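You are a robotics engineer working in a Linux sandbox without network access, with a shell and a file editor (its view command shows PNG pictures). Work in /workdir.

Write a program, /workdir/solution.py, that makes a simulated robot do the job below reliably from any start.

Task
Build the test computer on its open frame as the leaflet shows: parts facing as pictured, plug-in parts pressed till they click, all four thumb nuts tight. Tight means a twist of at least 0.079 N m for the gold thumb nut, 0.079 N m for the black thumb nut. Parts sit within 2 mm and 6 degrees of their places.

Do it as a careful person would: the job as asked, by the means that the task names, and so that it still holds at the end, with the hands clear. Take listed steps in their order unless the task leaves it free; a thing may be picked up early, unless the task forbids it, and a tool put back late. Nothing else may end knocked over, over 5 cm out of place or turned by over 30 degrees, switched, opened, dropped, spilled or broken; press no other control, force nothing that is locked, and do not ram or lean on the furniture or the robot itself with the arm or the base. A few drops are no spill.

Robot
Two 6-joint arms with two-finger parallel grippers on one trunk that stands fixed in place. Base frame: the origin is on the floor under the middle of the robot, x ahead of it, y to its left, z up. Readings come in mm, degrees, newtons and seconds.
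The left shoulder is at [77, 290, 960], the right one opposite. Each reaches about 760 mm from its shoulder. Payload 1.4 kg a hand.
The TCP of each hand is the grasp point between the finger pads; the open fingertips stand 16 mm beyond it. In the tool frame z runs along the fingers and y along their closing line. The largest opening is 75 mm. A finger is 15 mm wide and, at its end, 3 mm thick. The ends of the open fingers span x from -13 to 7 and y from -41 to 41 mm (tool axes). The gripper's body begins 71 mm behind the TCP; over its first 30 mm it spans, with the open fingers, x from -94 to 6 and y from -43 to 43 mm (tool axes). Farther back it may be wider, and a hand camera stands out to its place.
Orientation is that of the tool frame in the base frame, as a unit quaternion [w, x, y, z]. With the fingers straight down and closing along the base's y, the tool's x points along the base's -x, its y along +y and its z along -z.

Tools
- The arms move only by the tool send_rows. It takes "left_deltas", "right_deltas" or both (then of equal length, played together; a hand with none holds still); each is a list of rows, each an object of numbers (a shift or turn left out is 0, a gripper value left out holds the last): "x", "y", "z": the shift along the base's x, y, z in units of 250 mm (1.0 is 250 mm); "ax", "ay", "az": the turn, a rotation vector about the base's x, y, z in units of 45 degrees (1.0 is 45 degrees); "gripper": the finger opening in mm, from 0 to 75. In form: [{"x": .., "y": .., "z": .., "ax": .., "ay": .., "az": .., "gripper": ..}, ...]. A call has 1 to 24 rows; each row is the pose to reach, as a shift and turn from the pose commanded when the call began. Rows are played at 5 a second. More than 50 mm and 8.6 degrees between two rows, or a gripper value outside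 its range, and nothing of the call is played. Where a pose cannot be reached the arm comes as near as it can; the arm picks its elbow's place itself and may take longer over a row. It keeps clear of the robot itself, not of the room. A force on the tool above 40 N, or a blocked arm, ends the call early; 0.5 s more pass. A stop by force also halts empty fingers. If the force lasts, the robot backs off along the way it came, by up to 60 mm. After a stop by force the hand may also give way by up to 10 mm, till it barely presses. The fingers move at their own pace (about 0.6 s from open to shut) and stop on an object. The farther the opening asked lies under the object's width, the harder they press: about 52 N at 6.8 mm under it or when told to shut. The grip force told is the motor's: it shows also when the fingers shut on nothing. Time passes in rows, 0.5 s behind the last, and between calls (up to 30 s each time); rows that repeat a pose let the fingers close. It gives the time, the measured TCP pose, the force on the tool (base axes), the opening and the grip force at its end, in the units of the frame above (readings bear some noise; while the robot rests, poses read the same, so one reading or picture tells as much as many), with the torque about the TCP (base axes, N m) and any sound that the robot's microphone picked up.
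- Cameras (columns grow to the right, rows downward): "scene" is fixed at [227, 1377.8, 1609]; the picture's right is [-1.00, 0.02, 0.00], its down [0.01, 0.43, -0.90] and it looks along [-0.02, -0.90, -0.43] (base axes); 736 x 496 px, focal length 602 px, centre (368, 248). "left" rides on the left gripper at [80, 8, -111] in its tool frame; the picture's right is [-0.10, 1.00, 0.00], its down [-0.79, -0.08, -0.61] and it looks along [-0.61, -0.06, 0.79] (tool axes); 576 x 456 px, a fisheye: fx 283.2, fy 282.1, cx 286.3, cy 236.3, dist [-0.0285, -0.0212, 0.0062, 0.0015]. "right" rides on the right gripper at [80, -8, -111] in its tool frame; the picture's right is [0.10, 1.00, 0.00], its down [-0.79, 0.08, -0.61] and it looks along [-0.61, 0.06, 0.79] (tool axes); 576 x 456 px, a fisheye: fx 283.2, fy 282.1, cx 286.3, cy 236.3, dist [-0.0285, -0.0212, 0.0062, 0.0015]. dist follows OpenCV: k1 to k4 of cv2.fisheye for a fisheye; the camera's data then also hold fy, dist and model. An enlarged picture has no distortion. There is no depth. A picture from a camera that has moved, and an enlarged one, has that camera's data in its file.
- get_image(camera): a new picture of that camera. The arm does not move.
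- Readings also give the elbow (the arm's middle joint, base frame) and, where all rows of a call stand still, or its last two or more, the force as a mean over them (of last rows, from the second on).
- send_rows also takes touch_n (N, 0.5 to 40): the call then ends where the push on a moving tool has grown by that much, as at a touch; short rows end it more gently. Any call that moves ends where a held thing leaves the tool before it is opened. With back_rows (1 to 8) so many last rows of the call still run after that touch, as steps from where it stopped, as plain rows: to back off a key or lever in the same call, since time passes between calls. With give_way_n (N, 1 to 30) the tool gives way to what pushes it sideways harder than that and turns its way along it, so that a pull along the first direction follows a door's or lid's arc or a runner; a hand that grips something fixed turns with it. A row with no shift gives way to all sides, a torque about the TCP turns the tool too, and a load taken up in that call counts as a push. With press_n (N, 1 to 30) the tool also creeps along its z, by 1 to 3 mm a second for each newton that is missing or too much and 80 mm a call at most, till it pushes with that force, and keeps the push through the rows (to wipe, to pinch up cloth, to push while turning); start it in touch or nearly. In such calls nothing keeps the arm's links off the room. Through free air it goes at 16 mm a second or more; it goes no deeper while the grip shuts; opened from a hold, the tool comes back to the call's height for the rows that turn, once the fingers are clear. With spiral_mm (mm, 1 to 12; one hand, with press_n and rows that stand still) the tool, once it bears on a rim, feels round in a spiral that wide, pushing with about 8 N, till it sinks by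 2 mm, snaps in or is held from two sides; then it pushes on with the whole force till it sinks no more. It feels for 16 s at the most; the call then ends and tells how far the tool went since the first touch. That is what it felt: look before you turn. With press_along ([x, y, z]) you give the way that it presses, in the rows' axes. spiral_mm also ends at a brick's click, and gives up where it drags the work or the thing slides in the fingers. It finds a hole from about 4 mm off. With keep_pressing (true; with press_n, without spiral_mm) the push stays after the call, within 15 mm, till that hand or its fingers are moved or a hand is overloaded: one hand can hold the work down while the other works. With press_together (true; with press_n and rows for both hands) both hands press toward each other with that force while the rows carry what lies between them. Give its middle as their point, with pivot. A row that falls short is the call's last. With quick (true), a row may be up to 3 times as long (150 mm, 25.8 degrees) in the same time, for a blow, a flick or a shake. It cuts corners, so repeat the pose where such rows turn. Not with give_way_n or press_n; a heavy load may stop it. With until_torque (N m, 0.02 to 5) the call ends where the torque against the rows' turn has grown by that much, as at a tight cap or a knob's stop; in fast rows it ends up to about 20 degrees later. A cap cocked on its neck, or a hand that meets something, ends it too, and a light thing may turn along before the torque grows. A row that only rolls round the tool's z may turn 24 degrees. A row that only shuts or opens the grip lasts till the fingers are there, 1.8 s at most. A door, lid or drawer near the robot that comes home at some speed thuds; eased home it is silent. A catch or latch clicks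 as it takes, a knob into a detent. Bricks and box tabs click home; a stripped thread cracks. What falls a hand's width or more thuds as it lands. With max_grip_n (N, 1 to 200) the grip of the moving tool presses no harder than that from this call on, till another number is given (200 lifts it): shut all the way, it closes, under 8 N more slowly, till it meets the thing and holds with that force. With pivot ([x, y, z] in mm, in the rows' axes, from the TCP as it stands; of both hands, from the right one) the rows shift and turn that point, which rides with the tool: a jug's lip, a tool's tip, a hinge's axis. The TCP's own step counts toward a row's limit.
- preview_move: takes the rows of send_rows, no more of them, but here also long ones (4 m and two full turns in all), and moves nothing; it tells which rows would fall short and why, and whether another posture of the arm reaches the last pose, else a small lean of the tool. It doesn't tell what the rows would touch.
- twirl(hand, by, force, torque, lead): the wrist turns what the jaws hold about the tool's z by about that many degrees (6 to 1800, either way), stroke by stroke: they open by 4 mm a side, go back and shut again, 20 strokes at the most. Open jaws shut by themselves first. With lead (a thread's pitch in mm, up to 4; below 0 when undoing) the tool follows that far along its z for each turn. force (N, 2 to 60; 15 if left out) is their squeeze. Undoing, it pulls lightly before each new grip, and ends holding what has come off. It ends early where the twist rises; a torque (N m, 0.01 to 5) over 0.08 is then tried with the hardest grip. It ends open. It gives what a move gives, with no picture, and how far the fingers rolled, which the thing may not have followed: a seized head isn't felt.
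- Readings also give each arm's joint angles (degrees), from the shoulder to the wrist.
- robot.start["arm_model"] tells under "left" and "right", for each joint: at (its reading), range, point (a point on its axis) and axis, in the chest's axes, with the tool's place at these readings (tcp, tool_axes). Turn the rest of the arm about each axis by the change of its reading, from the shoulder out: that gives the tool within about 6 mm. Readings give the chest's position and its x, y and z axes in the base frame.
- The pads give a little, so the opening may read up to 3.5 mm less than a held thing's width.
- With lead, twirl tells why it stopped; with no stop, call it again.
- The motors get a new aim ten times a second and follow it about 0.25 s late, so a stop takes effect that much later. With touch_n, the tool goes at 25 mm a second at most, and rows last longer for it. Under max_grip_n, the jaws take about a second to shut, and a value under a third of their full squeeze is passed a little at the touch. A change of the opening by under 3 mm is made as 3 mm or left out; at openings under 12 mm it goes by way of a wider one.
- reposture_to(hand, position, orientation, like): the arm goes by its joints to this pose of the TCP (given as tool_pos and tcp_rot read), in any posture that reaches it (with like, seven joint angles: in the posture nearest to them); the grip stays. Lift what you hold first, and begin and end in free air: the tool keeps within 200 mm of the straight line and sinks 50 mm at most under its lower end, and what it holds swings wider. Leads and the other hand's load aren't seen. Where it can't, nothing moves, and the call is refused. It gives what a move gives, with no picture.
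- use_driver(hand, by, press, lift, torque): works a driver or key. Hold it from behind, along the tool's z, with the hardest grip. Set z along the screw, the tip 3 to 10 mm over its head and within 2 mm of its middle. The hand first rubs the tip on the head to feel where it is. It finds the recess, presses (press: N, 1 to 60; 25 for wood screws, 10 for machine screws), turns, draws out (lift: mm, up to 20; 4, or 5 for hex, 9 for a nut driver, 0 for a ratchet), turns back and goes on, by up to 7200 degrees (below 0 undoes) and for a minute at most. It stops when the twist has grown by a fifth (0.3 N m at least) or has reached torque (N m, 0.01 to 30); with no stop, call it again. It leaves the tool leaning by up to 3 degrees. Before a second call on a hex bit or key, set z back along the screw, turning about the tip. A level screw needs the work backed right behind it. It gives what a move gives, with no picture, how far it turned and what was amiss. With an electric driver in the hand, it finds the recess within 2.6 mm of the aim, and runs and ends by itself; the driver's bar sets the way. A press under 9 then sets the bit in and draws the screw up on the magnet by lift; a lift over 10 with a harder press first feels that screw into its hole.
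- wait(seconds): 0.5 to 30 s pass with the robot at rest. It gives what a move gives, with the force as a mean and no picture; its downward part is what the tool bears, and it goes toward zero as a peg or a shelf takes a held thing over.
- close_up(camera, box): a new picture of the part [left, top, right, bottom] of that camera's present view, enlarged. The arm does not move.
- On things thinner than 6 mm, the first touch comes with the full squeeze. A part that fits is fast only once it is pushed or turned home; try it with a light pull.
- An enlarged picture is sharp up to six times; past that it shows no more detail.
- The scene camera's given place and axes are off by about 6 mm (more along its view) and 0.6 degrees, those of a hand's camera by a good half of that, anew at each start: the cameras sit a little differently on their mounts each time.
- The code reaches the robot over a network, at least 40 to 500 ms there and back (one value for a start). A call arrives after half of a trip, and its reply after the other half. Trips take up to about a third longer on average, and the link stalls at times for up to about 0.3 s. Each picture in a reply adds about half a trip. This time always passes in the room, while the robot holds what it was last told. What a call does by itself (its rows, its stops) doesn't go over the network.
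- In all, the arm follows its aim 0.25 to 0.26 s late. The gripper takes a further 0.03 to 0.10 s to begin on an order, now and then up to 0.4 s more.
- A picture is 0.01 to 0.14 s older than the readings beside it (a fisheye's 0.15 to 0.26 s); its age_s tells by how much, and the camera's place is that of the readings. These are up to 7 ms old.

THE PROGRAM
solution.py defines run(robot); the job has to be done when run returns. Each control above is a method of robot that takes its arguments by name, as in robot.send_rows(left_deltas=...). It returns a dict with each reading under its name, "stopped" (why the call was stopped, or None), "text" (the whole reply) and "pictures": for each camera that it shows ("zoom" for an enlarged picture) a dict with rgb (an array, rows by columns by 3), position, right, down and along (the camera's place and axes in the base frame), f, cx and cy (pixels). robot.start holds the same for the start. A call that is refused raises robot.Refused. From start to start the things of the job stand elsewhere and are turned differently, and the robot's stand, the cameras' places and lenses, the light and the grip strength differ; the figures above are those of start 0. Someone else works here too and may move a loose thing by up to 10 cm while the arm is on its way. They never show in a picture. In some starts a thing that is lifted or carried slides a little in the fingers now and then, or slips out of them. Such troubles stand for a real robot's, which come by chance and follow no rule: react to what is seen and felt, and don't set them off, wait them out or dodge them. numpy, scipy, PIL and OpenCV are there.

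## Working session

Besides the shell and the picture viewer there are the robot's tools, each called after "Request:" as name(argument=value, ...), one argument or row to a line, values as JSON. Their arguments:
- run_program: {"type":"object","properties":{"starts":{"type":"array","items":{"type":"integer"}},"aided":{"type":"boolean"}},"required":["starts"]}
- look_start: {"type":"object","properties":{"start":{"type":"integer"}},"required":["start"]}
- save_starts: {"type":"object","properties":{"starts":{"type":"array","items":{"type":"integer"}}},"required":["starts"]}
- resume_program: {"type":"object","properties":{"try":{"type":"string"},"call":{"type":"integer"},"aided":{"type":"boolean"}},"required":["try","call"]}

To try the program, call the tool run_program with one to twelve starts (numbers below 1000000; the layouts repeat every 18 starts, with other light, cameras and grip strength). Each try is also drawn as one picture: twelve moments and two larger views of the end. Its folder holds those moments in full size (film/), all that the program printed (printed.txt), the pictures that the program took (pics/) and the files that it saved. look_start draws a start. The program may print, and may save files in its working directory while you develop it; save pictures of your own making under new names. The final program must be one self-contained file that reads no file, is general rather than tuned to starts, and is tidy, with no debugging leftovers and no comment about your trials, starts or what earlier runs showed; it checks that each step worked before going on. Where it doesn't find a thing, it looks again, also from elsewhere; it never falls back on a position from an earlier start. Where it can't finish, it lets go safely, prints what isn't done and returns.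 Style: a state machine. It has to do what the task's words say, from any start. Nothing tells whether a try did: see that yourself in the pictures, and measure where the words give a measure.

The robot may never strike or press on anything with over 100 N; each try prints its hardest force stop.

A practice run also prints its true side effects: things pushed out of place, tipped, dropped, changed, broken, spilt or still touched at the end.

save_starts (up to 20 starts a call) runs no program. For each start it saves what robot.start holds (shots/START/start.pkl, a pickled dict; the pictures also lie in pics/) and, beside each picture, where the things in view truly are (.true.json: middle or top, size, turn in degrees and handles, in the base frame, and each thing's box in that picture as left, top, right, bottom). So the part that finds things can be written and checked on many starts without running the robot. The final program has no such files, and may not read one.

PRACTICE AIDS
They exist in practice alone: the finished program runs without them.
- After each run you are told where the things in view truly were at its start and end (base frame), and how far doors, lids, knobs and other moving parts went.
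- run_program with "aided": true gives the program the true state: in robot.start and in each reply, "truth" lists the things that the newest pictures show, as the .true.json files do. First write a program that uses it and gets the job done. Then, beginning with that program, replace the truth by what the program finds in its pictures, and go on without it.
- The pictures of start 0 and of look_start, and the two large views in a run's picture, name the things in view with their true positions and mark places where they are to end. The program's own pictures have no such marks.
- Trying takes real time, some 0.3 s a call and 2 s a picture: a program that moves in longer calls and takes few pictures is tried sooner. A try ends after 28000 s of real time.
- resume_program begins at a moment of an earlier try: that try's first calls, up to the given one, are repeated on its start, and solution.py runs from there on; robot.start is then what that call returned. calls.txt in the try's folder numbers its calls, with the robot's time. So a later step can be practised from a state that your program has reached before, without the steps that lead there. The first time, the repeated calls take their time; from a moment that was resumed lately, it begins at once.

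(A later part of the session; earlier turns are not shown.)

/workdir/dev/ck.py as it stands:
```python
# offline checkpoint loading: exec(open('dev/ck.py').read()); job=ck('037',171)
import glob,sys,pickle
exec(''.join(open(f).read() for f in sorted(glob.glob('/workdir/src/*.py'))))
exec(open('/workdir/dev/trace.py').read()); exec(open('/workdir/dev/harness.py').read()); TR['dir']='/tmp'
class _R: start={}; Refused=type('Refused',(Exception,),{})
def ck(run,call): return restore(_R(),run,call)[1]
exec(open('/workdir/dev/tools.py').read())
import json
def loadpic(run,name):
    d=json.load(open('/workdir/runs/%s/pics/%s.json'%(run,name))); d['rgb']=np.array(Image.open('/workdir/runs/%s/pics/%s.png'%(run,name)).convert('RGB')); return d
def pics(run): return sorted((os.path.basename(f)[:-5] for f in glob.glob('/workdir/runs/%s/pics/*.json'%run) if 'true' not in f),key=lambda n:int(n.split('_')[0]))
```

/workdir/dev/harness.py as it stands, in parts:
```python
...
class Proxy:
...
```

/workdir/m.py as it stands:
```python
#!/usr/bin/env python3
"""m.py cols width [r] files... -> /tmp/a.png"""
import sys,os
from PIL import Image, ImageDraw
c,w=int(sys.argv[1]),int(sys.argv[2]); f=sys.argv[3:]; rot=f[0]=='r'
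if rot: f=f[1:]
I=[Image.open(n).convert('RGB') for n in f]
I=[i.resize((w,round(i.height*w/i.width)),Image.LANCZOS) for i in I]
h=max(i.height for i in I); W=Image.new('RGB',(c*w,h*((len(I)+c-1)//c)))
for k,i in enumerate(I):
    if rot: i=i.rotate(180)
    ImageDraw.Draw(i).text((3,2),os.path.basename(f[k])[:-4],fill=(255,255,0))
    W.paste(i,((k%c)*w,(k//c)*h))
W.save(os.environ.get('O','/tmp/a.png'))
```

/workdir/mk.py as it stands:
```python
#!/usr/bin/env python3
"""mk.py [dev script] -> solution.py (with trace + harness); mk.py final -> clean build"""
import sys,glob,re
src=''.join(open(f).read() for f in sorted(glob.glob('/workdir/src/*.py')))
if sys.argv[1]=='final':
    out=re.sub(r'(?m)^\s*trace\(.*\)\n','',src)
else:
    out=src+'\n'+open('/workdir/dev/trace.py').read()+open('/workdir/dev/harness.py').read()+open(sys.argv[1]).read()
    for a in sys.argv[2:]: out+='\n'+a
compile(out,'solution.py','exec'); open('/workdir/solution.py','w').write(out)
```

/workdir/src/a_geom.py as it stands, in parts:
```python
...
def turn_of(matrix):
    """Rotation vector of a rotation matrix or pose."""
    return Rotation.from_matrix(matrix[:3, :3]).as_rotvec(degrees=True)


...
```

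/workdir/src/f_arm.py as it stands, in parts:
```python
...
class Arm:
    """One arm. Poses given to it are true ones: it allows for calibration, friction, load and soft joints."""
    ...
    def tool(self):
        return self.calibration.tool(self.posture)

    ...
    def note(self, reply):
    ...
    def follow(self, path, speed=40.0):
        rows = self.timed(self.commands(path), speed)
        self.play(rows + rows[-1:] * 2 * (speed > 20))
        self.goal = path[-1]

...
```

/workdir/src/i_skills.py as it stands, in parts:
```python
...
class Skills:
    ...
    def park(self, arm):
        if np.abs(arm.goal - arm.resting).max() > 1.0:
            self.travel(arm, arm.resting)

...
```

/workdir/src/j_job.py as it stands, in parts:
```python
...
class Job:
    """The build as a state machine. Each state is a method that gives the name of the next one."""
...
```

```bash
cd /workdir && ./mk.py dev/go.py "OPT.update(patience=6,cap=6000)"
```

```text
(no output)
```

Request:
run_program(
  starts=[35,32],
)

```text
start 35: the program ran to its end; ended at 2551 s after 1110 calls; force stops 6, the hardest at 52 N; side effects: none; picture: runs/060_start35/film.png
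truly, at the start (base frame, mm): open test frame middle [545.0, 35.0, 756.0], turned -90.0 degrees; bare mainboard middle [565.0, 295.0, 776.0], turned -90.0 degrees; desktop processor middle [417.0, 352.0, 758.0], turned -85.0 degrees; contact frame middle [415.0, 260.0, 759.0], turned -90.0 degrees; gold thumb nut middle [352.0, -96.0, 747.0], turned -46.0 degrees; black thumb nut middle [342.0, 243.0, 747.0], turned -69.0 degrees; purple memory module middle [399.0, -210.0, 760.0], turned -90.0 degrees; gold thumb nut middle [408.0, 56.0, 747.0], turned -60.0 degrees; black thumb nut middle [678.0, -26.0, 747.0], turned 149.0 degrees; purple memory module middle [440.0, -210.0, 760.0], turned -90.0 degrees; chipset heat sink middle [399.0, 105.0, 749.0], turned 159.0 degrees; start button module middle [399.0, 159.0, 748.0], turned 117.0 degrees; plug-in power module middle [420.0, -327.0, 763.0], turned -90.0 degrees; tower cooler middle [594.0, -145.0, 774.0], turned 24.0 degrees; cooler fan middle [356.0, -21.0, 752.0], turned 92.0 degrees; slim graphics card middle [565.0, -330.0, 783.0], turned -90.0 degrees
truly, at the end (base frame, mm): open test frame middle [454.0, 31.0, 756.0], turned -90.0 degrees; bare mainboard middle [454.0, 51.0, 777.0], turned -90.0 degrees; contact frame middle [471.0, 38.0, 772.0], turned -90.0 degrees; gold thumb nut middle [376.0, 129.0, 770.0], turned 102.0 degrees; black thumb nut middle [470.0, 81.0, 783.0], turned -35.0 degrees; purple memory module middle [391.0, 51.0, 781.0], turned -90.0 degrees; gold thumb nut middle [376.0, -27.0, 770.0], turned -131.0 degrees; black thumb nut middle [471.0, -3.0, 783.0], turned -176.0 degrees; purple memory module middle [410.0, 51.0, 781.0], turned -90.0 degrees; chipset heat sink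 middle [441.0, 104.0, 774.0], turned -179.0 degrees; start button module middle [392.0, -68.0, 762.0], turned 90.0 degrees; plug-in power module middle [451.0, -25.0, 784.0], turned -90.0 degrees; tower cooler middle [455.0, 38.0, 824.0], turned -89.0 degrees; cooler fan middle [436.0, 38.0, 840.0], turned -90.0 degrees; slim graphics card middle [470.0, 134.0, 804.0], turned -90.0 degrees; test drive middle [489.0, -70.0, 803.0], turned -90.0 degrees
 su0.7 tw[ 0.  -0.   0.1  0.   0.1  0. ] @[441.6  34.6 740.5]
287 meas card          ok  q0.53 s0.53 c0.52 n344 su1.3 tw[-0.1 -0.  -0.4 -0.  -0.1 -0.2] @[458.8 131.7 775.7]
288 meas frame         ok  q0.57 s0.55 c0.59 n80 su1.0 tw[-0.  -0.1 -0.2 -0.   0.  -0. ] @[441.6  34.4 740.2]
289 meas card          ok  q0.54 s0.51 c0.57 n660 su0.7 tw[ 0.4 -0.4 -0.2 -0.1  0.2  0.1] @[459.2 131.3 775.5]
hover [1.27 1.37] 11.78 11.99 [ 0.11 -0.22  0.48  0.02  0.28  0.33]
hover [-0.42  0.54] 5.25 5.83 [ 0.1  -0.27 -0.82  0.99  0.42  0.59]
lower [ 0.63 -0.87] [2.45 2.74] [ 0.6  1.2 -1.4] 
lower [ 0.87 -1.03] [2.17 2.22] [-1.2 -0.5 -0.7] 
bear 6.0 [-2.41  1.36] [0.58 1.54] [1.3 2.1 5.5] 
bear 12.0 [-4.5  -1.31] [-2.86 -0.83] [-1.  -0.5  9.8] 
bear 15.4 [-6.03 -1.54] [-4.65 -1.91] [ 0.5  0.5 13.6] 
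== checkpoint 1087 check card t=2506 real=3887
swinging [ 0.01  1.19 -2.35  1.27  0.12  0.11]
290 meas frame         ok  q0.50 s0.51 c0.48 n245 su1.4 tw[-1.2 -0.4  0.  -0.1  0.2  0.1] @[440.3  33.9 740.4]
291 meas card          ok  q0.45 s0.48 c0.42 n610 su2.6 tw[-0.7  3.7 -2.7 -6.3 -2.  -0.3] @[458.4 129.9 764.9]
292 meas frame         ok  q0.56 s0.55 c0.58 n110 su1.8 tw[ 0.3  0.5  0.5 -0.1 -0.   0. ] @[442.   34.8 740.9]
293 meas card          ok  q0.54 s0.57 c0.52 n636 su2.1 tw[ 0.1 -0.2  0.7  0.   0.   0. ] @[458.  129.9 765.9]
inspect [ 0.13 -0.66] 0.54 3.59
== checkpoint 1091 press card t=2507 real=3893
294 meas frame         ok  q0.60 s0.61 c0.59 n153 su1.6 tw[ 0.5  1.1  0.5  0.1 -0.1  0.1] @[442.2  35.8 740.9]
295 meas card          ok  q0.50 s0.55 c0.46 n611 su1.7 tw[ 0.  -0.3 -0.6 -0.1  0.   0.2] @[458.1 129.7 765.3]
press 14.0 -1.76 [-3.38 -1.75 -0.73] [-0.49  0.98  0.12] [ 0.3  1.8 13.9] 
press 21.0 -2.41 [-4.   -2.41 -1.87] [-0.56  1.23  0.13] [ 0.2  3.6 19.8] 
press 27.0 -3.19 [-4.69 -3.18 -2.92] [-0.63  1.47  0.14] [ 0.6  4.5 26.1] 
press 31.0 -2.18 [-6.68 -2.16 -7.71] [-0.55  2.19  0.  ] [-0.6  4.8 27.1] 
   #1105 send_rows ['heard: snap'] None []
press 31.16 -2.26 [-5.68 -2.23 -9.71] [-0.63  2.11  0.01] [ 0.1  4.6 28.7] heard: snap
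== checkpoint 1107 check card t=2544 real=3958
296 meas frame         ok  q0.61 s0.64 c0.59 n143 su1.9 tw[-1.  -0.7  0.8 -0.1  0.  -0.2] @[440.7  33.9 741.2]
297 meas card          ok  q0.54 s0.59 c0.48 n610 su1.7 tw[ 0.1 -0.8 -0.   0.2 -0.3  0.3] @[458.1 129.9 763.7]
inspect [ 0.35 -0.7 ] -0.05 0.4
== checkpoint 1109 accept card t=2546 real=3960
== checkpoint 1109 finish card t=2546 real=3960
END calls 1110 t 2551.3 real 3965 cpu 278

start 32: the program ran to its end; ended at 2745 s after 1178 calls; force stops 1, the hardest at 43 N; side effects: wpc fan on the floor; picture: runs/060_start32/film.png
truly, at the start (base frame, mm): open test frame middle [569.0, 193.0, 756.0], turned -82.0 degrees; bare mainboard middle [565.0, 445.0, 776.0], turned -90.0 degrees; desktop processor middle [415.0, 505.0, 758.0], turned -90.0 degrees; contact frame middle [434.0, 413.0, 758.0], turned -90.0 degrees; gold thumb nut middle [429.0, 165.0, 747.0], turned 103.0 degrees; black thumb nut middle [356.0, 302.0, 747.0], turned -62.0 degrees; purple memory module middle [399.0, -60.0, 760.0], turned -90.0 degrees; gold thumb nut middle [429.0, 293.0, 747.0], turned -28.0 degrees; black thumb nut middle [368.0, 234.0, 747.0], turned 177.0 degrees; purple memory module middle [440.0, -60.0, 760.0], turned -90.0 degrees; chipset heat sink middle [420.0, 208.0, 749.0], turned -167.0 degrees; start button module middle [358.0, 185.0, 748.0], turned 137.0 degrees; plug-in power module middle [420.0, -176.0, 763.0], turned -90.0 degrees; tower cooler middle [659.0, -8.0, 771.0], turned -82.0 degrees; cooler fan middle [572.0, -60.0, 784.0], turned -102.0 degrees; slim graphics card middle [565.0, -180.0, 783.0], turned -90.0 degrees
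truly, at the end (base frame, mm): open test frame middle [454.0, 207.0, 756.0], turned -87.0 degrees; bare mainboard middle [453.0, 227.0, 777.0], turned -87.0 degrees; contact frame middle [470.0, 216.0, 772.0], turned -87.0 degrees; gold thumb nut middle [380.0, 144.0, 770.0], turned 94.0 degrees; black thumb nut middle [467.0, 258.0, 783.0], turned -130.0 degrees; purple memory module middle [409.0, 224.0, 781.0], turned -87.0 degrees; gold thumb nut middle [371.0, 300.0, 770.0], turned -111.0 degrees; purple memory module middle [390.0, 223.0, 781.0], turned -87.0 degrees; chipset heat sink middle [437.0, 279.0, 774.0], turned 4.0 degrees; start button module middle [398.0, 104.0, 762.0], turned -177.0 degrees; plug-in power module middle [453.0, 151.0, 784.0], turned -87.0 degrees; tower cooler middle [454.0, 215.0, 824.0], turned -87.0 degrees; cooler fan middle [214.0, -624.0, 12.0], turned -9.0 degrees; slim graphics card middle [464.0, 311.0, 804.0], turned -87.0 degrees; test drive middle [495.0, 108.0, 803.0], turned -87.0 degrees; yellow power lead middle [578.0, -370.0, 743.0]
       ok  q0.54 s0.47 c0.62 n162 su1.6 tw[ 0.4 -0.5  0.5 -0.1  0.  -0.1] @[460.4 208.7 740.9]
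269 meas card          ok  q0.51 s0.71 c0.37 n207 su1.4 tw[-0.1 -0.  -0.3  0.1 -0.4 -0. ] @[470.7 305.8 770.2]
270 meas frame         ok  q0.57 s0.59 c0.55 n192 su1.7 tw[ 0.1  0.4 -0.1 -0.1  0.   0. ] @[460.  209.5 740.4]
271 meas card          ok  q0.41 s0.49 c0.35 n146 su0.9 tw[ 0.5 -0.2  0.1  0.2  0.5 -0.2] @[471.  305.7 770.3]
hover [-0.1  -0.19] 5.98 7.07 [-0.28 -1.22  0.41  0.2  -0.31  0.1 ]
lower [-0.28  0.32] [3.82 4.18] [ 1.9 -0.8 -1.1] 
lower [ 0.67 -0.54] [0.85 1.78] [-6.3 -0.3  5.9] 
bear 6.0 [-0.66 -0.44] [-0.27  0.15] [-3.4 -0.8  6.2] 
bear 9.6 [-2.42 -0.48] [-2.26 -2.05] [-4.9 -0.8  9.5] 
== checkpoint 1152 check card t=2693 real=3869
272 meas frame         ok  q0.50 s0.49 c0.50 n207 su1.7 tw[ 0.2  1.  -0.6  0.   0.2  0.2] @[460.  210.3 739.8]
273 meas card          ok  q0.62 s0.76 c0.49 n212 su2.2 tw[-1.7  3.8 -1.6 -6.  -2.7  0. ] @[471.1 305.7 765.9]
274 meas frame         ok  q0.56 s0.59 c0.53 n203 su1.1 tw[ 0.3 -0.1 -0.1 -0.  -0.  -0. ] @[460.3 209.2 740.4]
275 meas card          ok  q0.37 s0.40 c0.35 n222 su2.4 tw[ 0.8  0.1  0.1  0.1  0.1 -0.1] @[471.8 305.9 766. ]
inspect [ 0.49 -0.24] 0.51 3.99
== checkpoint 1155 press card t=2695 real=3874
276 meas frame         ok  q0.63 s0.60 c0.66 n255 su0.8 tw[-0.4 -0.5  0.2 -0.1 -0.  -0. ] @[459.7 208.7 740.6]
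277 meas card          ok  q0.49 s0.55 c0.43 n617 su0.5 tw[-0.1 -0.   0.   0.   0.   0.1] @[471.4 305.7 765.9]
press 14.0 0.44 [1.7  0.53 0.68] [-0.31 -0.41  0.4 ] [-2.   3.1 14.4] 
press 21.0 0.56 [1.13 0.62 0.05] [-0.31 -0.25  0.4 ] [-1.3  3.6 19.6] 
press 27.0 -0.04 [-1.12 -0.09 -2.01] [-0.4   0.47  0.25] [-2.7  3.7 26.6] 
press 31.0 0.13 [-2.49  0.   -6.12] [-0.48  1.02  0.25] [-2.3  3.2 29.1] 
press 35.0 0.12 [-2.74 -0.02 -6.44] [-0.41  1.12  0.25] [-3.   4.4 34.7] 
   #1172 send_rows ['heard: snap'] stopped in row 2 (left hand): the force on the tool passed its limit at 43 N (the readings are from after the stop); the commanded pose is now the measured one []
== checkpoint 1175 check card t=2738 real=3938
278 meas frame         ok  q0.60 s0.57 c0.63 n260 su1.5 tw[-0.4 -0.8 -0.1 -0.1 -0.  -0.1] @[459.6 208.3 740.4]
279 meas card          ok  q0.48 s0.56 c0.41 n627 su1.3 tw[ 0.2 -0.2  0.8 -0.3  0.1  0. ] @[471.2 305.4 764.5]
inspect [ 0.13 -0.3 ] 0.54 0.68
== checkpoint 1177 accept card t=2740 real=3941
== checkpoint 1177 finish card t=2740 real=3941
END calls 1178 t 2744.7 real 3944 cpu 328
```

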